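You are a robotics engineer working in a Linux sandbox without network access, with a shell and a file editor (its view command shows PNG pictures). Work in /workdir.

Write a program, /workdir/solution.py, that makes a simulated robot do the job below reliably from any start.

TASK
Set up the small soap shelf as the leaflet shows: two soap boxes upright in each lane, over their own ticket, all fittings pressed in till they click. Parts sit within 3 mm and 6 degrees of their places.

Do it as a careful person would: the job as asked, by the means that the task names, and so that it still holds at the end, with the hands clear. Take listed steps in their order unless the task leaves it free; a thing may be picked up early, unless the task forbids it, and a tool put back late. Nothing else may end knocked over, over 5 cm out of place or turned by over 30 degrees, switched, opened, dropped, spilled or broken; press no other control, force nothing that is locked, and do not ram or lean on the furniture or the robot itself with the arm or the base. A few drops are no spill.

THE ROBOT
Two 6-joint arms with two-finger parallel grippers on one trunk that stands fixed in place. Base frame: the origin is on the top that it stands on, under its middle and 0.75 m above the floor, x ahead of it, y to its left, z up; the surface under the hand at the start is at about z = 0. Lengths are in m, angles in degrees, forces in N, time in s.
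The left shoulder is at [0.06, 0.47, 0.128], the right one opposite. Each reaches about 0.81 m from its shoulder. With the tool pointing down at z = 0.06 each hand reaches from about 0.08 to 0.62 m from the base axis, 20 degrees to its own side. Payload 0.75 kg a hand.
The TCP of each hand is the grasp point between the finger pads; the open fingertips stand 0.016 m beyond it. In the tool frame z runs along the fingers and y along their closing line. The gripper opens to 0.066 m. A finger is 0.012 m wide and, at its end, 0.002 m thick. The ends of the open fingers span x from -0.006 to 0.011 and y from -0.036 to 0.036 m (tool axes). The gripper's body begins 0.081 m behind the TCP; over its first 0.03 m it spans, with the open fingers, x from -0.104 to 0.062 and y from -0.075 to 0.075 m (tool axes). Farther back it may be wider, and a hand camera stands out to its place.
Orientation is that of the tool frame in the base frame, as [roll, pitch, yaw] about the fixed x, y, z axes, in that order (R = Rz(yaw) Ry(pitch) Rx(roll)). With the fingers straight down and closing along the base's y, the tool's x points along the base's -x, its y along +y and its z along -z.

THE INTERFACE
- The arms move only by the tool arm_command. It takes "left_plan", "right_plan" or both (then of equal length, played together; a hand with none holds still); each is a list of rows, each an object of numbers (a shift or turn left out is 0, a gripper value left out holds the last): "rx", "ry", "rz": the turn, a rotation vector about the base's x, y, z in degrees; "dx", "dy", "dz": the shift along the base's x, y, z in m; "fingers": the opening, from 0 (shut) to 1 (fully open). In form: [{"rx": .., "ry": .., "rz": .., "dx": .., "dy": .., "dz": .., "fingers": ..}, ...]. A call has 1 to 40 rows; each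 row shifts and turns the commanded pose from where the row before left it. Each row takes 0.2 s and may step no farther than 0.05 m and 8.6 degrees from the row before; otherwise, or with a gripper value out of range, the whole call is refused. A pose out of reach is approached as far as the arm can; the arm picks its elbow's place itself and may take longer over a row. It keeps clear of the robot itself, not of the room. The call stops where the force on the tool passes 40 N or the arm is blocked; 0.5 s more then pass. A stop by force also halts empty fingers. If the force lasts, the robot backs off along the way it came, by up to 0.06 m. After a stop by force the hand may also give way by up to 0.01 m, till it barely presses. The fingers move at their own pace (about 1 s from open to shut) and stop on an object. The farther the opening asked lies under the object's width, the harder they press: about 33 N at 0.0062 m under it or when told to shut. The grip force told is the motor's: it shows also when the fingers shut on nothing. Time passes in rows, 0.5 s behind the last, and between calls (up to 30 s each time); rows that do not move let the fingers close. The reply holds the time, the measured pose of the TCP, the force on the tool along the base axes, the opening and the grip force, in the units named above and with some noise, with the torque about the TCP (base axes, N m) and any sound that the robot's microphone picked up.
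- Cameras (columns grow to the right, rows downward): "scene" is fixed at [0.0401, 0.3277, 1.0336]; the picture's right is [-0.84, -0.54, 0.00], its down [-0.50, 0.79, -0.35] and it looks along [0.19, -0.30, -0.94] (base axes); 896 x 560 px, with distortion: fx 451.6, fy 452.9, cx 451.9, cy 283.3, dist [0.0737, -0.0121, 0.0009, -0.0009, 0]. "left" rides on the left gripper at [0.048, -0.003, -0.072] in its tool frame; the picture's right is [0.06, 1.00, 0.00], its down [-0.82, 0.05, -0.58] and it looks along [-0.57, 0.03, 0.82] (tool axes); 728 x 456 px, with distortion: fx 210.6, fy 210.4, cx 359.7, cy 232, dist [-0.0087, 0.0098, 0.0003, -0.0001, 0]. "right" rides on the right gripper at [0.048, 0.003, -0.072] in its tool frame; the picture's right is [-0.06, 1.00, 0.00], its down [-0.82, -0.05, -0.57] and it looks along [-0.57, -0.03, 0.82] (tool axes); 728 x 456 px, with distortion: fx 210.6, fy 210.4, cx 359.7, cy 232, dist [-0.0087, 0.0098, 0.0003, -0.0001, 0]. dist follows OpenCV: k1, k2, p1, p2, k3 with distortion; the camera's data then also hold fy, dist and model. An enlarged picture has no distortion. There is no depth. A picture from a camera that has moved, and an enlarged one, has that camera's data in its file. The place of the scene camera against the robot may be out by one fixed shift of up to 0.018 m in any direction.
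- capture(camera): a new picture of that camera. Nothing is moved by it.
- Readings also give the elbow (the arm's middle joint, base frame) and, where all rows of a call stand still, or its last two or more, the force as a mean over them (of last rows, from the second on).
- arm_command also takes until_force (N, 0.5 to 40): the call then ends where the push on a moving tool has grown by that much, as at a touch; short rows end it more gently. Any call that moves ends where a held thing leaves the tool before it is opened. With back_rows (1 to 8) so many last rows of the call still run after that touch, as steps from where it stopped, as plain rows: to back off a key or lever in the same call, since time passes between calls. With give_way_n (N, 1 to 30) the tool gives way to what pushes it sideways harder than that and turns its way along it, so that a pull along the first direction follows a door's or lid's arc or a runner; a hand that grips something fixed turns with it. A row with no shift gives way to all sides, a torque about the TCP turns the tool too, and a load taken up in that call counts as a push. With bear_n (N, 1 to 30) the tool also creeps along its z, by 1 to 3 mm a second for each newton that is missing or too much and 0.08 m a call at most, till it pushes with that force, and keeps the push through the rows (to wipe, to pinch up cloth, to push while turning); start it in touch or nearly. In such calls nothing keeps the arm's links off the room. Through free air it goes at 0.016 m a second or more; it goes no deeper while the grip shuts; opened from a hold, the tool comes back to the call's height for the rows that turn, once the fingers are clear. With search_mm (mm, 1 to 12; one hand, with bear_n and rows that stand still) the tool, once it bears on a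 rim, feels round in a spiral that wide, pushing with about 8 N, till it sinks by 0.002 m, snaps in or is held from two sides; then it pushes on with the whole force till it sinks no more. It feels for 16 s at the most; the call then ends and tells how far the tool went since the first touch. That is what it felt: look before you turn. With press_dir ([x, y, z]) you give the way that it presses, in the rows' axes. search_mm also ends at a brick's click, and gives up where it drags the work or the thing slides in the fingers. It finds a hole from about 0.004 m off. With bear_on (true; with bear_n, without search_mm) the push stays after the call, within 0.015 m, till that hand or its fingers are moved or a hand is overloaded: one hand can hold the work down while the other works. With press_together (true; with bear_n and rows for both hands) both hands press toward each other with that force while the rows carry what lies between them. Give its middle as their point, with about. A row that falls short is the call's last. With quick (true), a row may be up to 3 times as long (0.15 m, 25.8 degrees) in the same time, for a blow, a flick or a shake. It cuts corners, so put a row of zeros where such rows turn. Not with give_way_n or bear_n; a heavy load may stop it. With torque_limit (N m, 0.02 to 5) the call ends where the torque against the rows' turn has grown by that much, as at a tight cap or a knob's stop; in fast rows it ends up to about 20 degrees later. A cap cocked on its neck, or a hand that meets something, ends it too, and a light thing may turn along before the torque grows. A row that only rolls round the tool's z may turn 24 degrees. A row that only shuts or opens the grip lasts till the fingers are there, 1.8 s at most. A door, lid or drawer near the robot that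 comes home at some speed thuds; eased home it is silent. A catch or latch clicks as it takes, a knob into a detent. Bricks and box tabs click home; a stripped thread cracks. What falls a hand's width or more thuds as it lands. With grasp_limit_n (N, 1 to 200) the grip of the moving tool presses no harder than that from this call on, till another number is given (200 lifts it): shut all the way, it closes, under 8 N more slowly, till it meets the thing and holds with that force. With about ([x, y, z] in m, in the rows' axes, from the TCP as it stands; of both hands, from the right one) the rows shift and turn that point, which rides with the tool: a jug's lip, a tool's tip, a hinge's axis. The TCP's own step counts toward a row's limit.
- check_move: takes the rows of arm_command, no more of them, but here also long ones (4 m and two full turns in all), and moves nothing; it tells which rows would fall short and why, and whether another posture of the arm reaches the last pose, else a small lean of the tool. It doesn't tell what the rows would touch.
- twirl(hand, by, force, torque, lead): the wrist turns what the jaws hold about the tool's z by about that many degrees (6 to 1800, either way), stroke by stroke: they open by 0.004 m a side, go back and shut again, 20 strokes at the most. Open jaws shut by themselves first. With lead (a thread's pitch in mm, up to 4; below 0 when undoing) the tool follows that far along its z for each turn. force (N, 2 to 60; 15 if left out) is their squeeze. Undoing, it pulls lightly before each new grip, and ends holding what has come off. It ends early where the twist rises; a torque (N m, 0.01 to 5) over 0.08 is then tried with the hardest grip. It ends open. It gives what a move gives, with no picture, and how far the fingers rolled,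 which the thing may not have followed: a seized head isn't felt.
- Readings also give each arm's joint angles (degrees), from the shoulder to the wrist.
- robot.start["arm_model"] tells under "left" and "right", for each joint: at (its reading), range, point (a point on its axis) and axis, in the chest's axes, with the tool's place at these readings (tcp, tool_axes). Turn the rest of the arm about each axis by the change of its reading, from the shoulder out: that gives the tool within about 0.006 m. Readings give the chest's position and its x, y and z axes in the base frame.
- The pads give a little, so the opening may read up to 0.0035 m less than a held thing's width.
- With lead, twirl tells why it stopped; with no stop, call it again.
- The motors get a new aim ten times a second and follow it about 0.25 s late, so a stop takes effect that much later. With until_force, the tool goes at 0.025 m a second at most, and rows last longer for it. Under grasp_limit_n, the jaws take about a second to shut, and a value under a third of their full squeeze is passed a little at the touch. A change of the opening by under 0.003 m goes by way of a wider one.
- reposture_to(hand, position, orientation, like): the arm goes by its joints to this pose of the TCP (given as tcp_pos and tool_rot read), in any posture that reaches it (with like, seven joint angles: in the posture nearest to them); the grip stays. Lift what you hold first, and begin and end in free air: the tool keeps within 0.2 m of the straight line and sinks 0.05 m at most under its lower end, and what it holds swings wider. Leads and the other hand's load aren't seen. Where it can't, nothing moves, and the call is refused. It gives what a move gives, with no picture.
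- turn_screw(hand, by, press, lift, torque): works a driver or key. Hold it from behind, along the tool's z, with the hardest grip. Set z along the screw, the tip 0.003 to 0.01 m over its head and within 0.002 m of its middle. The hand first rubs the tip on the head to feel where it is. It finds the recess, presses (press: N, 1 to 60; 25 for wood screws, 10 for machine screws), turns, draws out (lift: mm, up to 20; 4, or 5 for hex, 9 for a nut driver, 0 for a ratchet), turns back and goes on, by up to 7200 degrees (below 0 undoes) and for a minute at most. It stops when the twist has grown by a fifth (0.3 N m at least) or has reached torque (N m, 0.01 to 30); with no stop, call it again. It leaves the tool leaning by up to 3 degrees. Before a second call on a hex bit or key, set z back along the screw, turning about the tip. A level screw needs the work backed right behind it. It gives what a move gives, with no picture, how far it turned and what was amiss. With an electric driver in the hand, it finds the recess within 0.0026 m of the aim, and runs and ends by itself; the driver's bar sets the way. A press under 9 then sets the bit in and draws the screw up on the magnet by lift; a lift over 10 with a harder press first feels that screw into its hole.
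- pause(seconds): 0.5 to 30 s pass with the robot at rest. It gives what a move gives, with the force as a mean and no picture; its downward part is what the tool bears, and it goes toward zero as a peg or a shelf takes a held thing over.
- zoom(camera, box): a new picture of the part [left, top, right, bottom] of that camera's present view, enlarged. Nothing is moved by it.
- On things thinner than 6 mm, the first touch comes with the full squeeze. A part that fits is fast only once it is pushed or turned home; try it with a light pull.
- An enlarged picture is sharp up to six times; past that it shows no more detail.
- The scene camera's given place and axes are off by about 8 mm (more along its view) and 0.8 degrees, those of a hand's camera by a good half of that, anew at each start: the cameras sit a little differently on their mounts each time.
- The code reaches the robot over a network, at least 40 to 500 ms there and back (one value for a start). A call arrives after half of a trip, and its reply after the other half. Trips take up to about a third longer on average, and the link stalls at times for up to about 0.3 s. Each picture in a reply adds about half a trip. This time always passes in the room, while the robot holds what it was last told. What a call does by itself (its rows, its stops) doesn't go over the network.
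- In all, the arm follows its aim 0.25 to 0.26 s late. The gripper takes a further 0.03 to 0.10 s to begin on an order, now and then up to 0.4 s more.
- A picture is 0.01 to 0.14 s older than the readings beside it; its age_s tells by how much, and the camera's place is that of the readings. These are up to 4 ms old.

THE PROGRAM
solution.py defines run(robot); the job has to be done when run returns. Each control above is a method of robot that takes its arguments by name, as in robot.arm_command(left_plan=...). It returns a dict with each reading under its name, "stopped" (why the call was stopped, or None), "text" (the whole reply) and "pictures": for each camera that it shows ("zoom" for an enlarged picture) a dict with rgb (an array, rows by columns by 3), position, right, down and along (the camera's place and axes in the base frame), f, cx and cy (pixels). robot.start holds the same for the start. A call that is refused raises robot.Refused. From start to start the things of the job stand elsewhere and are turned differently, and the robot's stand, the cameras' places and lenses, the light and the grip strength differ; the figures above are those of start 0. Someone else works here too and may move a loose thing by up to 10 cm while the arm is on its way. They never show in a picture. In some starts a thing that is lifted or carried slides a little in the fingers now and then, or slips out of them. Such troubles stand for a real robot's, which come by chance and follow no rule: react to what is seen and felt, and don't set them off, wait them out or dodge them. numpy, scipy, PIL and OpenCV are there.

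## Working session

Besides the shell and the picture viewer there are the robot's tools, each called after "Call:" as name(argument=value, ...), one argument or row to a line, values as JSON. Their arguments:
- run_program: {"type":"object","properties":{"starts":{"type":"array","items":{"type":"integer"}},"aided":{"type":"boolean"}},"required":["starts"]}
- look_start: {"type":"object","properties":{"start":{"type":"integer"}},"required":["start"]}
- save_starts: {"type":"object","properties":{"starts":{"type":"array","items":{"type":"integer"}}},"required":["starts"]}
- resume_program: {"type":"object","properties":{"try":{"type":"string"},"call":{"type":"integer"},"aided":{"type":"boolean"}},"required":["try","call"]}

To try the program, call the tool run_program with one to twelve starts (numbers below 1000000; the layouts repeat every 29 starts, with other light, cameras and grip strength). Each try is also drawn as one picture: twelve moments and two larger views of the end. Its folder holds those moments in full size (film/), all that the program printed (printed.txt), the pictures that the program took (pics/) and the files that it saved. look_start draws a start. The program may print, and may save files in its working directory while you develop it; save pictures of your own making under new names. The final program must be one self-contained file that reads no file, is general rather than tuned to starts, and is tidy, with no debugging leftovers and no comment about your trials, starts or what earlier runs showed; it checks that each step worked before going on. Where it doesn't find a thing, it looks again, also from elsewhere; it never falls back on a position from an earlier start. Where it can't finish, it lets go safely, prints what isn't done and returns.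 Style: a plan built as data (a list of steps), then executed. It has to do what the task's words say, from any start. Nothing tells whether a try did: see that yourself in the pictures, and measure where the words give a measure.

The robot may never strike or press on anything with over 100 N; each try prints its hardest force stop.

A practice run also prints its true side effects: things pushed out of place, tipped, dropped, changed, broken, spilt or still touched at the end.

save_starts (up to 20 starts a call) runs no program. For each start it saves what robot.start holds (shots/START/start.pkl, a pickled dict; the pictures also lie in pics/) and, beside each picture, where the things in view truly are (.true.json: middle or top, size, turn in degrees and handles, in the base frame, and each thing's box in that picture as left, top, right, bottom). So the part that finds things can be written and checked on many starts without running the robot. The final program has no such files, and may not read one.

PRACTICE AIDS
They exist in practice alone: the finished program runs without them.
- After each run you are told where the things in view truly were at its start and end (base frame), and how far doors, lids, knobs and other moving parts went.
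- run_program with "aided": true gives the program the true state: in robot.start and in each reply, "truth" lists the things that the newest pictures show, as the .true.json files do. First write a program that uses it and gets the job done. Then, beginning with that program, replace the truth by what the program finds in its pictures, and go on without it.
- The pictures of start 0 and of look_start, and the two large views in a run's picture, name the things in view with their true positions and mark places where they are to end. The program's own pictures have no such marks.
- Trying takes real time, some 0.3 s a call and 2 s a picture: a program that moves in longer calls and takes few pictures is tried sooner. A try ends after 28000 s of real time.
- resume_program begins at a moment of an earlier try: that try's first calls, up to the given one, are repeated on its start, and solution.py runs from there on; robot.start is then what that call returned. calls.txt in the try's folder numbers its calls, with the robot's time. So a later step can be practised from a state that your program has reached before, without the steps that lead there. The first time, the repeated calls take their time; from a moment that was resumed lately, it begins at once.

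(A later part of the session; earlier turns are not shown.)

```bash
cd /workdir; ls; wc -l src/*; ls runs | tail -30; ls dev
```

```text
dev
final.py
pics
runs
shots
solution.py
src
start0
    7 src/0_head.txt
  224 src/a_geometry.py
  182 src/b_parts.py
  274 src/c_vision.py
  223 src/d_arm.py
   72 src/e_base.py
  140 src/f_find.py
  124 src/g_world.py
  376 src/h_plan.py
  406 src/i_job.py
 2028 total
007_start11
008_start15
009_start7
010_start0
010_start15
010_start16
010_start17
010_start2
010_start9
011_start0
012_start3
013_start3
014_start3
015_start3
016_start3
017_start0
017_start1
017_start2
017_start4
018_start3
018_start5
018_start6
018_start7
019_start16
019_start17
019_start8
019_start9
020_start9
021_start9
022_start9
__pycache__
armfit.py
armgrav.py
basefit.pkl
basefit.py
basefit2.py
build.py
core.py
devtools.py
drops.py
ed.py
exp.py
fin.py
kin.py
kit.py
kit2.py
lagfit.py
lagfit2.py
load.py
lst.py
m.png
m10.png
m11.png
m2.png
mm.py
mont.py
partfit.py
rec1.py
rec2.py
rec3.py
rec4.py
rec5.py
seen.pkl
shapefit.py
survey0.py
t1.py
t10.py
t11.py
t12.py
t14.py
t15.py
t16.py
t17.py
t18.py
t19.py
t2.py
t20.py
t21.py
t22.py
t23.py
t24.py
t25.py
t26.py
t27.py
t28.py
t29.py
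t3.py
t30.py
t31.py
t32.py
t33.py
t34.py
t35.py
t36.py
t37.py
t38.py
t39.py
t4.py
t40.py
t41.py
t42.py
t5.py
t6.py
t7.py
t8.py
t9.py
w.py
whole.py
```

```bash
cd /workdir; cat src/0_head.txt src/a_geometry.py src/b_parts.py
```

```text
"""Sets up the small soap shelf as the leaflet shows.

PLAN lists the steps. The hand cameras find the base, which also calibrates the arms, and then the
parts. Each part is taken by whichever hand suits it, by way of a stop on the table where need be,
and is measured again in the fingers above its place. A fitting counts once it has clicked, a box
once it is seen to stand in its lane. After any trouble the hand gets clear, looks and tries again.
"""
import copy
import functools
import itertools
import math
import re
from dataclasses import dataclass

import cv2
import numpy as np
from scipy.optimize import least_squares
from scipy.spatial import ConvexHull, cKDTree
from scipy.spatial.transform import Rotation

MM = 1e-3
DEG = np.pi / 180


# ---------------------------------------------------------------- poses (4 x 4 matrices)

def pose(position=(0, 0, 0), rotation=None):
    out = np.eye(4)
    out[:3, 3] = position
    if rotation is not None:
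        out[:3, :3] = rotation
    return out


def rot_x(a):
    return np.array([[1, 0, 0], [0, np.cos(a), -np.sin(a)], [0, np.sin(a), np.cos(a)]])


def rot_y(a):
    return np.array([[np.cos(a), 0, np.sin(a)], [0, 1, 0], [-np.sin(a), 0, np.cos(a)]])


def rot_z(a):
    return np.array([[np.cos(a), -np.sin(a), 0], [np.sin(a), np.cos(a), 0], [0, 0, 1]])


def flat(x, y, yaw=0.0, z=0.0):
    return pose((x, y, z), rot_z(yaw))


def inverse(p):
    return pose(-p[:3, :3].T @ p[:3, 3], p[:3, :3].T)


def apply(p, points):
    return np.asarray(points) @ p[:3, :3].T + p[:3, 3]


def from_twist(t):
    """The pose that shifts by t[:3] and turns by the rotation vector t[3:]."""
    return pose(t[:3], cv2.Rodrigues(np.array(t[3:], float))[0])


def to_twist(p):
    return np.concatenate([p[:3, 3], rotation_vector(p[:3, :3])])


def rotation_vector(r):
    axis = np.array([r[2, 1] - r[1, 2], r[0, 2] - r[2, 0], r[1, 0] - r[0, 1]]) / 2
    sine, cosine = math.sqrt(axis @ axis), (r[0, 0] + r[1, 1] + r[2, 2] - 1) / 2
    if cosine < -0.9:
        return Rotation.from_matrix(r).as_rotvec()
    return axis * math.atan2(sine, cosine) / max(sine, 1e-15)


def turn_between(a, b):
    """The rotation vector, in the common frame, that turns pose a into pose b."""
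    return rotation_vector(b[:3, :3] @ a[:3, :3].T)


def between(a, b, share):
    return a @ from_twist(to_twist(inverse(a) @ b) * share)


def yaw_of(p):
    return np.arctan2(p[1, 0], p[0, 0])


def wrap(a):
    return (a + np.pi) % (2 * np.pi) - np.pi


def unit(v):
    return v / np.maximum(np.linalg.norm(v, axis=-1, keepdims=True), 1e-12)


def shifted(p, shift):
    return pose(p[:3, 3] + shift, p[:3, :3])


def raised(p, height):
    return shifted(p, (0, 0, height))


def apart(a, b):
    """Distance and angle between two poses."""
    t = to_twist(inverse(a) @ b)
    return np.linalg.norm(t[:3]), np.linalg.norm(t[3:])


# ---------------------------------------------------------------- solids

class Solid:
    """The convex hull of some corners (mm), with edges rounded by a radius (mm)."""

    def __init__(self, corners, rounding=0.0):
        self.corners = np.array(corners, float) * MM
        self.rounding = rounding * MM
        hull = ConvexHull(self.corners)
        _, first, face = np.unique(np.round(hull.equations * [1, 1, 1, 100], 4) + 0.0, axis=0,
                                   return_index=True, return_inverse=True)
        face = face.ravel()
        self.normals, self.offsets = hull.equations[first, :3], hull.equations[first, 3]
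        self.edges = []
        for i, others in enumerate(hull.neighbors):
            for k, j in enumerate(others):
                if j > i and face[i] != face[j]:
                    a, b = self.corners[np.delete(hull.simplices[i], k)]
                    self.edges.append((a, b, self.normals[face[i]], self.normals[face[j]]))

    def distance(self, points):
        """A lower bound of each point's distance from the solid; negative inside."""
        return (points @ self.normals.T + self.offsets).max(-1)

    def entry(self, origin, rays, grow=0.0):
        """How far along each ray (in lengths of it) the solid begins; inf for a miss."""
        rate = rays @ self.normals.T
        rate = np.where(np.abs(rate) < 1e-12, 1e-12, rate)
        at = -(self.normals @ origin + self.offsets - grow) / rate
        enter = np.where(rate < 0, at, -np.inf).max(1)
        leave = np.where(rate > 0, at, np.inf).min(1)
        return np.where((enter < leave) & (leave > 0), enter, np.inf)


def block(xs, ys, zs, rounding=0.0):
    return Solid(list(itertools.product(xs, ys, zs)), rounding)


def prism(profile, span, axis, rounding=0.0):
    """A profile in the two other axes, drawn along one axis."""
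    return Solid([np.insert(np.array(p, float), axis, s) for p in profile for s in span], rounding)


def arc(centre, radius, begin, end, count):
    a = np.linspace(begin, end, count) * DEG
    return [tuple(p) for p in np.c_[np.cos(a), np.sin(a)] * radius + centre]


def both(half):
    return -half, half


class Shape:
    """A rigid thing made of solids."""

    def __init__(self, solids, spacing=1.5 * MM):
        self.solids = solids
        self.corners = np.vstack([s.corners for s in solids])
        self.middle = (self.corners.min(0) + self.corners.max(0)) / 2
        self.half = self.corners.max(0) - self.middle
        self.radius = np.linalg.norm(self.corners - self.middle, axis=1).max()
        samples = []
        for solid in solids:
            for a, b, na, nb in solid.edges:
                count = int(np.linalg.norm(b - a) / spacing + 0.5)
                for k in range(count):
                    samples.append(np.r_[a + (b - a) * (k + 0.5) / count, unit(b - a), na, nb,
                                         solid.rounding])
        self.samples = np.array(samples)
        self.points = np.vstack([self.corners, self.samples[:, :3]])

    def distance(self, points):
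        return np.min([s.distance(points) for s in self.solids], axis=0)

    def nearest(self, points, far):
        """The distance of the nearest of some points, up to far."""
        near = points[(np.abs(points - self.middle) < self.half + far).all(1)]
        return min(self.distance(near).min(), far) if len(near) else far

    def entry(self, origin, rays, grow=0.0):
        return np.min([s.entry(origin, rays, grow) for s in self.solids], axis=0)

    def rests(self):
        """The poses in which it can lie on the table, the upright one first."""
        low, high = self.corners.min(0), self.corners.max(0)
        cells = np.stack(np.meshgrid(*(np.arange(a + MM / 2, b, MM) for a, b in zip(low, high))), -1)
        cells = cells.reshape(-1, 3)
        centre = cells[self.distance(cells) < 0].mean(0)
        hull, found = Solid(self.corners / MM), []
        for down, offset in sorted(zip(hull.normals, hull.offsets), key=lambda face: face[0][2]):
            height = -offset - down @ centre
            across = unit(np.cross(down, np.eye(3)[np.abs(down).argmin()]))
            axes = np.array([across, np.cross(across, down), -down])
            foot = centre + down * height + np.array(arc((0, 0), 0.2 * height, 0, 315, 8)) @ axes[:2]
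            if hull.distance(foot).max() < 0.05 * MM:
                found.append(pose(-axes @ (centre + down * height), axes) if found else np.eye(4))
        return found

    def outline(self, eye):
        """Points on the silhouette seen from eye, and the outward direction at each."""
        sight = eye - self.samples[:, :3]
        rim = (self.samples[:, 6:9] * sight).sum(1) * (self.samples[:, 9:12] * sight).sum(1) < 0
        point, along, na, nb, rounding = np.split(self.samples[rim], (3, 6, 9, 12), axis=1)
        out = unit(np.cross(along, sight[rim]))
        out *= np.sign((out * (na + nb)).sum(1))[:, None]
        point = point + rounding * (out - (na + nb) / (1 + (na * nb).sum(1))[:, None])
        shown = self.entry(eye, point - eye) > 1 - 2.5 * MM / np.linalg.norm(point - eye, axis=1)
        keep = shown & np.isinf(self.entry(eye, point + out * 0.9 * MM - eye))
        return point[keep], out[keep]


def gap(first, second, far=0.03):
    """About how far apart two placed shapes are, up to far; negative where they overlap."""
    least = far
    for (shape, placed), (other, where) in ((first, second), (second, first)):
        relative = inverse(where) @ placed
        if np.linalg.norm(apply(relative, shape.middle) - other.middle) > shape.radius + other.radius + far:
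            break
        least = min(least, other.nearest(apply(relative, shape.points), far))
    return least
# ---------------------------------------------------------------- the kit (mm)
# Each part has its origin under its middle and its front toward -y; so has the base.

@dataclass(frozen=True)
class Grip:
    axis: int               # of the part, along which the fingers close
    tips: tuple             # where the middle between the fingertips goes
    width: float            # of the part there
    opening: float          # of the fingers on the way in
    cost: float = 0.0
    along: tuple = (0, 0, -1)       # how the fingers point, give or take a tilt

    @property
    def least(self):
        """The opening under which shut fingers are empty."""
        return self.width - min(4, 0.8 * self.width)


@dataclass(frozen=True, eq=False)
class Kind:
    name: str
    colour: str
    count: int
    shape: Shape
    grips: list
    two_faced: bool         # whether it is the same after half a turn

    def traces(self, eye):
        return [(*self.shape.outline(eye), self.colour)]

    @property
    def height(self):
        return self.shape.corners[:, 2].max() / MM

    def rests(self):
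        """The ways in which it can lie that look different."""
        found = []
        for rest in self.shape.rests:
            up = rest[2, :3]
            twins = [up * (-1, -1, 1)] * self.two_faced + [-up] * (len(self.shape.corners) == 8)
            if not any(np.allclose(twin, other[2, :3], atol=0.01) for twin in twins for other in found):
                found.append(rest)
        return found


@dataclass(eq=False)
class Thing:
    kind: Kind
    pose: np.ndarray
    fitted: bool = False    # whether it is in its place on the shelf

    @property
    def body(self):
        return self.kind.shape, self.pose

    @property
    def middle(self):
        return apply(self.pose, self.kind.shape.middle)

    @property
    def upright(self):
        return self.pose[2, 2] > 0.99


ROUND = 0.6
LANES = {"lavender": -84, "olive": 0, "orange": 84}
DIVIDER = Kind(
    "divider", "white", 4,
    Shape([block(both(7), both(58), (0, 7), ROUND),
           prism([(-58, 6), (58, 6)] + arc((48, 36), 10, 0, 90, 4) + arc((-48, 36), 10, 90, 180, 4),
                 both(1.5), 0, ROUND)]),
    [Grip(0, (0, y, 18), 3, 22, abs(y) / 30) for y in (0, -15, 15, -30, 30)], True)
FENCE = Kind(
    "front fence", "blue", 3,
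    Shape([block(both(26), both(7), (0, 7), ROUND), block(both(34), both(1.5), (7, 27), ROUND)]),
    [Grip(1, (x, 0, 11), 3, 22, abs(x) / 15) for x in (0, -12, 12)], True)
STOP = Kind(
    "back stop", "red", 3,
    Shape([block(both(22), both(14), (0, 7), ROUND), block(both(22), (-14, -11), (6, 56), ROUND),
           prism([(-12, 6), (14, 6), (14, 40), (-12, 53)], both(2), 0, ROUND)]),
    [Grip(0, (0, 7.5, 29), 4, 20), Grip(0, (0, 9, 37), 4, 20, 0.5), Grip(1, (0, 0, 26), 28, 46, 1.5),
     Grip(1, (-14, -12.5, 40), 3, 22, 1.5), Grip(1, (14, -12.5, 40), 3, 22, 1.5)], False)
FLAG = Kind(
    "flag", "yellow", 1,
    Shape([block(both(10), both(10), (0, 18), ROUND), block(both(3.9), both(3), (17, 64), ROUND),
           prism(arc((0, 82.5), 21.6, 0, 340, 18), both(1.5), 1)]),
    [Grip(1, (0, 0, 36), 6, 24), Grip(0, (0, 0, 30), 7.8, 26, 1)], True)
BOXES = {colour: Kind(
    colour + " box", colour, 2, Shape([block(both(37.8), both(14.8), (0, 51.9), ROUND)]),
    [*(Grip(1, (x, 0, z), 30, 46, abs(x) / 12 + (z - 30) / 20) for x in (0, -12, 12) for z in (30, 38)),
     Grip(1, (0, 0, 22), 30, 46, 0, (0, 0, 1)),
     *(Grip(2, (0, 0, 26), 52, 66, 0, (0, y, 0)) for y in (-1, 1))], True) for colour in LANES}
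TICKETS = {colour: Kind(
    colour + " ticket", colour, 1,
    Shape([prism([(-8, 0), (8, 0), (8, 31), (3, 31), (-8, 9)], both(27), 0, ROUND)]),
    [Grip(0, (0, 1, 12), 54, 66), *(Grip(1, (x, 0, 5), 16, 32, 2) for x in (0, -15, 15))], False) for colour in LANES}
KINDS = [*BOXES.values(), DIVIDER, FLAG, STOP, FENCE, *TICKETS.values()]

FLOOR, SEAT, DECK, CHAMFER = 13, 14, 21, 2.5
PLATE = Shape([block(both(152), both(82), (FLOOR, DECK))], spacing=4 * MM)
BASE = Shape([block(both(156), both(86), (0, FLOOR)), *PLATE.solids], spacing=4 * MM)


# ---------------------------------------------------------------- the plan, as the leaflet shows it

@dataclass(frozen=True, eq=False)
class Step:
    kind: Kind
    place: tuple            # of the part in the base's frame
    slot: tuple             # width and length of the slot that it clicks into, if any
    way: list               # poses that lead it there, in the frame of that place
    release: float = None   # by how much the fingers open, if not as wide as they came

    @property
    def seat(self):
        return pose(np.array(self.place) * MM)

    def opening(self, grip):
        return grip.width + self.release if self.release else grip.opening

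    def __str__(self):
        return f"the {self.kind.name} at {self.place[0]}, {self.place[1]} mm on the base"


def way(*stops):
    return [pose(np.array((0, back, up)) * MM) for back, up in stops]


# There is no room for a finger between two boxes: the rear one goes in leaning back on its heel.
ON_HEEL = pose((0, 15 * MM, 0), rot_x(-12 * DEG)) @ pose((0, -15 * MM, 0))
FROM_ABOVE = way((0, 52), (0, 20), (0, 11), (0, 0))
FROM_BEHIND = way((9, 66), (8, 22), (-0.5, 11), (0, 0))
INTO_LANE = way((3, 60), (2, 44), (1.5, 28), (0.5, 10), (0, 0))
LEANING = [ON_HEEL @ stop for stop in way((0, 62), (0, 46), (0, 28), (0, 10), (0, 0))]

PLAN = [
    *(Step(DIVIDER, (u, 14, SEAT), (15, 117), FROM_ABOVE) for u in (-126, -42, 42, 126)),
    *(Step(FENCE, (u, -36, SEAT), (53, 15), FROM_ABOVE) for u in LANES.values()),
    *(Step(BOXES[colour], (u, -18.6, DECK), None, INTO_LANE, 8) for colour, u in LANES.items()),
    *(Step(BOXES[colour], (u, 13.5, DECK), None, LEANING, 4) for colour, u in LANES.items()),
    *(Step(STOP, (u, 44.4, SEAT), (45, 29), FROM_BEHIND, 10) for u in LANES.values()),
    *(Step(TICKETS[colour], (u, -64.7, SEAT), (55, 16.2), FROM_ABOVE) for colour, u in LANES.items()),
    Step(FLAG, (134, -65, SEAT), (21, 21), FROM_ABOVE, 10),
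]
SLOTS = [step.place[:2] + step.slot for step in PLAN if step.slot]


# ---------------------------------------------------------------- how the base looks

def slot_outline(slot, eye):
    """The border of what an eye sees of a slot's light floor."""
    middle, half, eye = np.array(slot[:2]), np.array(slot[2:]) / 2, eye / MM
    sides = {}
    for axis, sign in itertools.product((0, 1), (-1, 1)):
        edges = [(middle[axis] + sign * (half[axis] + more), z)
                 for more, z in ((0, FLOOR), (0, DECK - CHAMFER), (CHAMFER, DECK))]
        shade = [eye[axis] + (at - eye[axis]) * (eye[2] - FLOOR) / (eye[2] - z) for at, z in edges]
        inner = int(np.argmin(np.array(shade) * sign))
        sides[axis, sign] = (*edges[inner], shade[inner])
    spans = [(sides[axis, -1][2], sides[axis, 1][2]) for axis in (0, 1)]
    if min(high - low for low, high in spans) < 4:
        return np.zeros((0, 3)), np.zeros((0, 3))
    points, outs = [], []
    for (axis, sign), (at, z, _) in sides.items():
        low, high = spans[1 - axis]
        run = np.linspace(low + 2, high - 2, int((high - low) / 3.5) + 1)
        point = np.full((len(run), 3), float(z))
        point[:, axis] = at
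        point[:, 1 - axis] = eye[1 - axis] + (run - eye[1 - axis]) * (eye[2] - z) / (eye[2] - FLOOR)
        out = unit(np.cross(np.eye(3)[1 - axis], eye - point))
        points.append(point * MM)
        outs.append(out * np.sign(out[:, axis:axis + 1] * sign))
    return np.vstack(points), np.vstack(outs)


def base_traces(slots):
    """The outlines of the base's dark plate and of these empty slots."""
    def traces(eye):
        point, out = PLATE.outline(eye)
        return [(point, -out, "bright")] + [(*slot_outline(slot, eye), "bright") for slot in slots]
    return traces
```

```bash
cd /workdir; cat src/c_vision.py src/d_arm.py
```

```text
# ---------------------------------------------------------------- pictures

TABLE = (-0.15, -0.09)
HUES = {"blue": (137, 28, 0.08), "lavender": (65, 28, 0.15), "red": (-2, 20, 0.2),
        "orange": (-51, 14, 0.2), "yellow": (-78, 5, 0.28), "olive": (-100, 10, 0.18)}


class View:
    """A picture without distortion, with the pose of the camera that took it."""

    def __init__(self, picture, balance=(1, 1, 1)):
        rgb = np.ascontiguousarray(picture["rgb"])
        self.focal = np.array([picture["f"], picture.get("fy", picture["f"])], float)
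        self.centre = np.array([picture["cx"], picture["cy"]], float) - 0.5
        if "dist" in picture:
            lens = np.c_[np.diag(np.r_[self.focal, 1])[:, :2], np.r_[self.centre, 1]]
            rgb = cv2.undistort(rgb, lens, np.array(picture["dist"], float))
        self.rgb = cv2.GaussianBlur(rgb.astype(np.float32), (0, 0), 0.6) * np.float32(balance)
        self.size = np.array(rgb.shape[1::-1])
        axes = np.array([picture[k] for k in ("right", "down", "along")], float).T
        self.pose = pose(picture["position"], Rotation.from_matrix(axes).as_matrix())
        self.blind = self.empty = rgb.max(2) == 0
        self.maps, self.masks = {}, {}

    def pixels(self, points):
        """Where points given in the camera's frame show."""
        return points[..., :2] / np.maximum(points[..., 2:], 0.005) * self.focal + self.centre

    def project(self, points):
        return self.pixels(apply(inverse(self.pose), points))

    def rays(self, pixels):
        xy = (np.asarray(pixels, float) - self.centre) / self.focal
        return np.concatenate([xy, np.ones(xy.shape[:-1] + (1,))], -1) @ self.pose[:3, :3].T

    def ground(self, pixels, height=0.0):
        """The points at some height that show at these pixels."""
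        rays = self.rays(pixels)
        return self.pose[:3, 3] + rays * (height - self.pose[2, 3]) / np.minimum(rays[..., 2:], -0.02)

    def sees(self, pixels):
        inside = ((pixels > 2) & (pixels < self.size - 3)).all(-1)
        return inside & ~pick_pixels(self.blind, pixels)

    def paint(self, bodies, corner=(0, 0), size=None, scale=1.0):
        """The silhouette of some placed shapes, as a mask of the picture or of a window in it."""
        mask = np.zeros((self.size if size is None else size)[::-1], np.uint8)
        for shape, placed in bodies:
            to_camera = inverse(self.pose) @ placed
            for solid in shape.solids:
                corners = ahead(apply(to_camera, solid.corners))
                if len(corners):
                    spots = (self.pixels(corners) + 0.5 - corner) * scale - 0.5
                    cv2.fillConvexPoly(mask, cv2.convexHull(np.int32(spots * 16)), 1, shift=4)
        return mask

    def map(self, colour):
        if colour not in self.maps:
            self.maps[colour] = likeness(self.rgb, colour)
        return self.maps[colour]

    def mask(self, colour):
        if colour not in self.masks:
            self.masks[colour] = coloured(self.rgb, colour)
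        return self.masks[colour] & ~self.blind


def ahead(corners, near=0.01):
    """The corners of a convex solid, cut off just in front of the camera."""
    front, back = corners[corners[:, 2] > near], corners[corners[:, 2] <= near]
    if not len(back):
        return front
    share = (front[:, None, 2:] - near) / (front[:, None, 2:] - back[:, 2:])
    return np.vstack([front, (front[:, None] + (back - front[:, None]) * share).reshape(-1, 3)])


def pick_pixels(image, pixels):
    at = np.clip(np.rint(pixels), 0, np.array(image.shape[1::-1]) - 1).astype(int)
    return image[at[..., 1], at[..., 0]]


def sample(image, pixels):
    return cv2.remap(image, pixels.astype(np.float32), None, cv2.INTER_LINEAR,
                     borderMode=cv2.BORDER_REPLICATE)


def chroma(rgb):
    """Red and blue against green, which shade leaves alone."""
    level = np.log(rgb + np.float32(4))
    return level[..., 0] - level[..., 1], level[..., 2] - level[..., 1]


def white_balance(rgb):
    """Gains that give the table, which fills much of the picture, its own colour."""
    red, blue = chroma(rgb.astype(np.float32))
    table = (rgb[..., 1] > 50) & (abs(red + 0.22) < 0.16) & (abs(blue + 0.12) < 0.16)
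    if table.mean() < 0.03:
        return np.ones(3)
    return np.exp([TABLE[0] - np.median(red[table]), 0, TABLE[1] - np.median(blue[table])])


def likeness(rgb, colour):
    """A map that is higher on things of this colour than on what lies round them."""
    level = np.log(rgb.sum(2) + 15)
    if colour == "bright":
        return level * 1.2
    red, blue = chroma(rgb)
    if colour == "white":
        return level * 1.2 + np.clip(red + 0.5 * blue, -0.3, 0) * 4
    hue, half, least = HUES[colour]
    turned = (red + 0.07 + 1j * (blue + 0.05)) * np.complex64(np.exp(-1j * hue * DEG))
    strong = np.clip(turned.real / least - 1, 0, 1)
    aside = np.abs(turned.imag) - turned.real * np.float32(np.tan(half * DEG))
    return strong * np.clip(1 - aside / 0.05, 0, 1) * np.clip((rgb.max(2) - 18) / 15, 0, 1)


def coloured(rgb, colour):
    """The pixels that have this colour."""
    if colour in HUES:
        return likeness(rgb, colour) > 0.4
    red, blue = chroma(rgb)
    if colour == "table":
        return (red < -0.075) & (red > -0.33) & (abs(blue - 0.6 * red) < 0.075)
    return (abs(red) < 0.07) & (abs(blue + 0.07) < 0.075) & (rgb[..., 1] > 75)


def grown(mask, pixels):
    return cv2.dilate(np.uint8(mask), np.ones((2 * pixels + 1,) * 2, np.uint8)) > 0


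# ---------------------------------------------------------------- fitting shapes to edges

@dataclass
class Fit:
    pose: np.ndarray          # of the thing, in the frame of the view's pose
    support: float            # share of its visible outline that was found
    count: int                # outline points found
    weight: np.ndarray        # information about a twist in the thing's own frame


def outline_in(view, traces, placed, hiders):
    """The visible outline: points and outward directions in the thing's frame, and their colours.

    Other things hide it where they stand in front, or behind it in its own colour."""
    eye = apply(inverse(placed), view.pose[:3, 3])
    found = [(point, out, np.full(len(point), colour)) for point, out, colour in traces(eye)]
    point, out, colour = (np.concatenate(column) for column in zip(*found))
    world = apply(placed, point)
    keep = view.sees(view.project(world)) & (np.linalg.norm(point - eye, axis=1) > 55 * MM)
    for other in hiders:
        back = inverse(other.pose)
        origin = apply(back, view.pose[:3, 3])
        rays = apply(back, world[keep]) - origin
        begins = other.kind.shape.entry(origin, rays, 0.7 * MM)
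        keep[keep] = np.where(colour[keep] == other.kind.colour, np.isinf(begins),
                              begins > 1 - 1.5 * MM / np.linalg.norm(rays, axis=1))
    return point[keep], out[keep], colour[keep]


def image_normals(view, to_camera, point, out):
    """Pixels of outline points, the edge's unit normal there and pixels per metre along it."""
    at = apply(to_camera, point)
    plane = unit(np.cross(at, np.cross(out @ to_camera[:3, :3].T, at)))
    normal = unit(plane[:, :2] / view.focal)
    return view.pixels(at), normal, view.focal[0] / np.maximum(at[:, 2], 0.01)


def find_edges(view, pixels, normal, colours, reach):
    """How far along each normal the colour falls off, and whether it clearly does."""
    steps = np.arange(-reach - 2.5, reach + 2.6, 0.5)
    line = pixels[:, None] + normal[:, None] * steps[:, None]
    side = normal[:, None, ::-1] * [1, -1]
    fall = np.zeros((len(pixels), len(steps) - 4))
    for colour in set(colours):
        rows = colours == colour
        values = sum(sample(view.map(colour), line[rows] + k * side[rows]) for k in (-1, 0, 1)) / 3
        fall[rows] = values[:, :-4] - values[:, 4:]
    rgb = sum(sample(view.rgb, line + k * side) for k in (-1, 0, 1))
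    contrast = np.linalg.norm(rgb[:, :-4] - rgb[:, 4:], axis=2)
    steps = steps[2:-2]
    peak = (fall >= np.roll(fall, 1, 1)) & (fall >= np.roll(fall, -1, 1)) & (np.abs(steps) <= reach)
    merit = peak * np.minimum(fall, 0.5) * (1 - 0.6 * (steps / (reach + 1.5)) ** 2)
    merit *= view.sees(line[:, 2:-2])
    best = merit.argmax(1)
    rows = np.arange(len(best))
    clear = merit[rows, best] > 0.07
    near = np.abs(np.arange(len(steps)) - best[:, None]) <= 2
    best = np.clip((contrast * near * (fall > 0)).argmax(1), 1, len(steps) - 2)
    left, mid, right = (contrast[rows, best + k] for k in (-1, 0, 1))
    nudge = np.clip(0.5 * (left - right) / np.minimum(left - 2 * mid + right, -1e-6), -0.5, 0.5)
    return steps[best] + 0.5 * nudge, clear


def pixel_rates(view, to_camera, point, normal):
    """How far each point moves along its normal (pixels) for a twist in the thing's frame."""
    at = apply(to_camera, point)
    scaled = normal * view.focal / at[:, 2:]
    rate = np.c_[scaled, -(scaled * at[:, :2]).sum(1) / at[:, 2]] @ to_camera[:3, :3]
    return np.c_[rate, np.cross(point, rate)]


def spread(shift, turn, frame=None, about=(0, 0, 0)):
    """Information for these deviations along and about the axes of frame, turning about a point."""
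    sigma = np.r_[np.broadcast_to(shift, 3), np.broadcast_to(turn, 3)]
    axes = np.eye(3) if frame is None else frame
    change = np.kron(np.eye(2), axes)
    change[:3, 3:] = axes @ np.cross(np.eye(3), about).T
    return change.T @ np.diag(sigma ** -2.0) @ change


def edges_in(view, traces, placed, hiders, reach, swell):
    """Outline points, the edges that a picture has near them, and what is known of those."""
    point, out, colours = outline_in(view, traces, placed, hiders)
    if len(point) >= 12:
        pixels, normal, scale = image_normals(view, inverse(view.pose) @ placed, point, out)
        reach = float(np.ceil(np.clip(reach * MM * np.median(scale), 2, 40)))
        offset, clear = find_edges(view, pixels + normal * swell, normal, colours, reach)
        return view, point, pixels + normal * (offset[:, None] + swell), normal, clear, reach, scale


def fit_edges(views, traces, start, prior, hiders=(), reaches=(3, 2, 1.2, 0.8)):
    """Refine a pose so that the outline meets the pictures' edges; reaches are in mm.

    Blur and shade make a thing look a little larger or smaller all round, which is fitted too."""
    placed, swell = start, 0.0
    prior = np.pad(prior, (0, 1)) + np.diag([0] * 6 + [0.5 ** -2])
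    for far in reaches:
        found = [edges for view in views if (edges := edges_in(view, traces, placed, hiders, far, swell))]
        if not found:
            return Fit(start, 0.0, 0, np.zeros((6, 6)))
        for width in (1.5, 1.0, 0.7, 0.6):
            weight, pull, met = 0, prior @ np.r_[to_twist(inverse(placed) @ start), -swell], []
            for view, point, edge, normal, clear, reach, scale in found:
                to_camera = inverse(view.pose) @ placed
                error = ((edge - view.pixels(apply(to_camera, point))) * normal).sum(1) - swell
                trust = clear * np.maximum(1 - (error / (width * reach + 0.3)) ** 2, 0) ** 2 / (1 + 0.5 * reach) ** 2
                rates = np.c_[pixel_rates(view, to_camera, point, normal), np.ones(len(point))]
                weight, pull = weight + (rates.T * trust) @ rates, pull + (rates.T * trust) @ error
                met += list(clear & (np.abs(error) < np.maximum(1.0, 0.4 * MM * scale)))
            change = np.linalg.solve(weight + prior, pull)
            placed, swell = placed @ from_twist(change[:6]), swell + change[6]
    return Fit(placed, np.mean(met), sum(met), weight[:6, :6])


def slide_to_edges(views, traces, start, hiders=(), reach=20 * MM, turn=6 * DEG, step=1.5 * MM):
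    """The level shift and turn of a pose that best lays its outline on the pictures' edges."""
    probes = []
    for view in views:
        point, out, colours = outline_in(view, traces, start, hiders)
        every = len(point) * len(views) // 300 + 1
        for colour in set(colours[::every]):
            own = np.flatnonzero(colours[::every] == colour) * every
            _, normal, scale = image_normals(view, inverse(view.pose) @ start, point[own], out[own])
            probes.append((view, view.map(colour), apply(start, point[own]),
                           normal * np.maximum(1.5, 0.7 * step * scale)[:, None]))
    if not probes:
        return start
    points = np.vstack([probe[2] for probe in probes])
    pivot = points.mean(0)
    arm = np.linalg.norm(points - pivot, axis=1).max()
    steps = np.arange(-round(reach / step), round(reach / step) + 1) * step
    grid = np.array([(x, y, 0) for x in steps for y in steps if np.hypot(x, y) <= reach * 1.01])
    best = (-np.inf, start)
    for angle in np.linspace(-turn, turn, 2 * int(np.ceil(turn * arm / step / 1.5)) + 1):
        turned = pose(pivot, rot_z(angle)) @ pose(-pivot)
        score, shifts = np.zeros(len(grid)), grid @ rot_z(yaw_of(start) + angle).T
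        for view, levels, world, across in probes:
            at = view.project(apply(turned, world)[None] + shifts[:, None])
            fall = sample(levels, at - across) - sample(levels, at + across)
            score += (np.clip(fall, -0.6, 0.6) * view.sees(at)).sum(1)
        k = score.argmax()
        if score[k] > best[0]:
            best = (score[k], pose(shifts[k]) @ turned @ start)
    return best[1]
# ---------------------------------------------------------------- an arm

class Trouble(Exception):
    """Something did not go as it should; the step is tried again."""


SHOULDER = np.array([0.06, 0.47, 0.128])
UPPER_ARM, FOREARM, HAND = np.array([0.05955, 0, 0.3]), 0.3, 0.1997
TOOL_AXES = rot_y(np.pi / 2)
LOWEST = np.array([-25, -45, 26, -100, 15, -168]) * DEG
HIGHEST = np.array([140, 66, 165, 100, 120, 168]) * DEG
STIFFNESS = np.array([43, 265, 227, 10, 37, 10])                  # N m per radian
FULL_OPENING, FINGERTIP = 66, 16                                  # mm
TIPS = np.array([3.75, 0, FINGERTIP]) * MM                        # their middle, in the tool's frame
PARKED = np.array([12, -8, 84, 0, 104, 0]) * DEG
BODY = [block(both(26), both(76), (-116, -81)), block((26, 64), both(12), (-98, -70)),
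        block((-104, -26), both(32), (-150, -81)), block(both(38), both(38), (-235, -116))]


def finger(opening, side, grow=0.0):
    sections = ((FINGERTIP + grow, -1.5, 9, 0, 2), (-34, -18.5, 20, 4, 23), (-56, -27, 24, 6, 29),
                (-81, -22, 18, 8, 29))
    return Solid([(x, side * (opening / 2 + y), z) for z, back, front, inner, outer in sections
                  for x in (back - grow, front + grow) for y in (inner - grow, outer + grow)])


@functools.lru_cache(None)
def fingers(opening, grow=0.0):
    return Shape([finger(opening, side, grow) for side in (-1, 1)], spacing=4 * MM)


@functools.lru_cache(None)
def gripper(opening):
    return Shape(fingers(opening).solids + BODY, spacing=5 * MM)


def pointing_down(yaw, tilt=0.0, lean=0.0):
    """Tool axes with the camera facing yaw, and the fingers tilted that way and leant aside."""
    return rot_z(yaw) @ rot_y(-tilt) @ rot_x(lean) @ np.diag([-1.0, 1, -1])


def dead_band(q):
    """The motor aims at which weight and friction leave an arm at rest: their middle and half range."""
    lever = UPPER_ARM[2] * math.sin(q[1] + 0.2) + FOREARM * math.sin(q[1] + q[2])
    return (q - np.array([0, 3.8 * lever, 0, 0, 0, 0]) * DEG,
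            np.array([0.15, 0.23 + 1.8 * lever, 0.42, 0.1, 0.18, 0.13]) * DEG)


class Arm:
    """Joint angles here are true ones: the readings plus the offsets that calibration finds."""

    def __init__(self, robot, side):
        self.robot, self.side = robot, side
        self.sign = 1 if side == "right" else -1
        self.shoulder = SHOULDER * [1, -self.sign, 1]
        self.given_mount = pose(rotation=rot_z(0.06 * self.sign)) @ pose(
            (0.0476, 0, -0.0723), rot_z(np.pi / 2) @ rot_x(-35.1 * DEG))
        self.mount, self.offsets = self.given_mount, np.zeros(6)
        self.gains = np.ones(3)
        self.clicks = []            # what it has heard: "snap" as a fitting takes, "pop" as one lets go
        self.note(robot.start)
        self.aim = dead_band(self.read)[0]

    # kinematics

    def elbow(self, q):
        """The elbow's axis, and the corner where the upper arm bends towards it."""
        turn = rot_z(self.sign * q[0]) @ rot_y(q[1])
        return self.shoulder + turn @ UPPER_ARM, self.shoulder + turn[:, 2] * UPPER_ARM[2]

    def forward(self, q):
        turn = rot_z(self.sign * q[0]) @ rot_y(q[1])
        elbow = self.shoulder + turn @ UPPER_ARM
        turn = turn @ rot_y(q[2] - np.pi / 2)
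        wrist = elbow + turn[:, 0] * FOREARM
        turn = turn @ rot_x(self.sign * q[3]) @ rot_y(q[4]) @ rot_x(self.sign * q[5])
        return pose(wrist + turn[:, 0] * HAND, turn @ TOOL_AXES)

    def backward(self, tool):
        axes = tool[:3, :3] @ TOOL_AXES.T
        x, y, z = tool[:3, 3] - axes[:, 0] * HAND - self.shoulder
        upper, bend = math.hypot(*UPPER_ARM[::2]), math.atan2(*UPPER_ARM[::2])
        far = min(max(math.sqrt(x * x + y * y + z * z), 0.02), upper + FOREARM - 1e-9)
        shoulder = (math.atan2(math.hypot(x, y), z) - bend
                    - math.acos((upper ** 2 + far ** 2 - FOREARM ** 2) / (2 * upper * far)))
        elbow = bend + math.acos((far ** 2 - upper ** 2 - FOREARM ** 2) / (2 * upper * FOREARM))
        waist = math.atan2(y, x)
        m = (rot_z(waist) @ rot_y(shoulder + elbow - np.pi / 2)).T @ axes
        return np.array([self.sign * waist, shoulder, elbow, self.sign * math.atan2(m[1, 0], -m[2, 0]),
                         math.acos(min(m[0, 0], 1)), self.sign * math.atan2(m[0, 1], m[0, 2])])

    def spare(self, q):
        """How far a posture is from the nearest joint limit; below zero beyond it."""
        read = q - self.offsets
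        return min((read - LOWEST).min(), (HIGHEST - read).min())

    def posture(self, tool):
        q = self.backward(tool)
        if self.spare(q) < -5 * DEG:
            raise Trouble(f"out of the {self.side} arm's reach")
        return q

    def jacobian(self, q):
        here = self.forward(q)
        moved = [self.forward(q + step) for step in np.eye(6) * 1e-5]
        return np.array([np.r_[m[:3, 3] - here[:3, 3], turn_between(here, m)] for m in moved]).T / 1e-5

    def sparing(self, q, shoulder):
        """A posture with the shoulder left at an angle, if a slight tilt of the fingers makes up for it."""
        axis = rot_z(self.sign * q[0])[:, 1]
        rates = np.linalg.solve(self.jacobian(q), np.r_[np.cross(self.forward(q)[:3, 2] * 0.02, axis), axis])
        return q + rates * (shoulder - q[1]) / rates[1] if abs(shoulder - q[1]) < abs(rates[1]) * DEG else q

    # readings

    def note(self, reply):
        self.reply = reply
        turn = Rotation.from_euler("xyz", reply[self.side + "_tool_rot"], degrees=True)
        self.read = self.backward(pose(reply[self.side + "_tcp_pos"], turn.as_matrix()))
        self.force = np.array(reply[self.side + "_force"])
        self.opening = reply[self.side + "_gripper_width"] / MM
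        self.clicks += re.findall("snap|pop", reply.get("text", "").partition("heard:")[2])

    @property
    def clicked(self):
        return self.clicks[-1:] == ["snap"]

    @property
    def joints(self):
        return self.read + self.offsets

    @property
    def tool(self):
        return self.forward(self.joints)

    def look(self):
        view = View(self.robot.capture(camera=self.side)["pictures"][self.side], self.gains)
        view.read = self.read = self.backward(view.pose @ inverse(self.given_mount))
        view.arm, view.opening = self, self.opening
        self.locate(view)
        return view

    def locate(self, view):
        """Give a picture its true pose, and blind it where the fingers are."""
        view.tool = self.forward(view.read + self.offsets)
        view.pose = view.tool @ self.mount
        grow = 5.0 if self.mount is self.given_mount else 1.5
        view.blind = view.empty | (view.paint([(fingers(round(view.opening), grow), view.tool)]) > 0)

    # moves

    def rows(self, aims, pace):
        rows, last = [], self.forward(self.aim)
        for begin, end in zip([self.aim] + aims, aims):
            for count in itertools.count(max(1, int(np.abs(end - begin).max() / (12 * DEG)))):
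                poses = [last] + [self.forward(begin + (end - begin) * (k + 1) / count)
                                  for k in range(count)]
                steps = np.array([np.r_[b[:3, 3] - a[:3, 3], turn_between(a, b) / DEG]
                                  for a, b in zip(poses, poses[1:])])
                if (np.linalg.norm(steps[:, :3], axis=1).max() <= pace
                        and np.linalg.norm(steps[:, 3:], axis=1).max() <= 8.4):
                    break
            rows += [dict(zip(("dx", "dy", "dz", "rx", "ry", "rz"), map(float, s))) for s in steps]
            last = poses[-1]
        return rows

    def command(self, rows):
        for first in range(0, len(rows), 40):
            self.note(self.robot.arm_command(**{self.side + "_plan": rows[first:first + 40]}))
            if self.reply["stopped"]:
                self.aim = self.read
                raise Trouble(self.reply["stopped"].partition(";")[0])

    def go(self, path, opening=None, pace=0.04, touching=False):
        """Move through some postures, aiming each joint as far beyond them as its friction needs."""
        at, aims = self.read, []
        middle, half = dead_band(at)
        slack = np.clip((self.aim - middle) / half, -1, 1)
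        for q in path:
            shoulder = at[1] + self.offsets[1]
            if (q[1] - shoulder) * slack[1] < 0:
                q = self.sparing(q, shoulder)
            step = q - self.offsets - at
            moves = np.abs(step) > 0.08 * DEG
            at, slack = at + step * moves, np.where(moves, np.sign(step), slack)
            middle, half = dead_band(at)
            aims.append(middle + half * slack)
        rows = self.rows(aims, pace) + [{"dz": 0.0}] * (3 if pace > 0.03 else 1)
        if opening is not None:
            rows[0]["fingers"] = opening / FULL_OPENING
        self.command(rows)
        self.aim = aims[-1] if touching else aims[-1] + 0.6 * (self.read - at)

    def push(self, force):
        """Aim deeper against something, so that the force on it grows straight down."""
        aim = self.aim - self.jacobian(self.joints)[2] * force / STIFFNESS
        self.command(self.rows([aim], 0.004))
        self.aim = aim

    def relax(self, force=0.0):
        """Stop pushing, but for a little force straight down, without moving."""
        middle, half = dead_band(self.read)
        aim = np.clip(self.aim, middle - half, middle + half) - self.jacobian(self.joints)[2] * force / STIFFNESS
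        self.command(self.rows([aim], 0.01))
        self.aim = aim

    def release(self, opening):
        """Open the fingers just as the last of the push fades."""
        aim = dead_band(self.read)[0]
        self.command(self.rows([aim], 0.04) + [{"fingers": opening / FULL_OPENING}])
        self.aim = aim

    def line(self, *goals, start=None):
        """The postures along straight lines through some tool poses."""
        path, last = [], self.tool if start is None else start
        for goal in goals:
            count = int(apart(last, goal)[0] / 0.02) + 1
            path += [self.posture(between(last, goal, (k + 1) / count)) for k in range(count)]
            last = goal
        return path

    def set_fingers(self, opening):
        self.command([{"fingers": opening / FULL_OPENING}])
```

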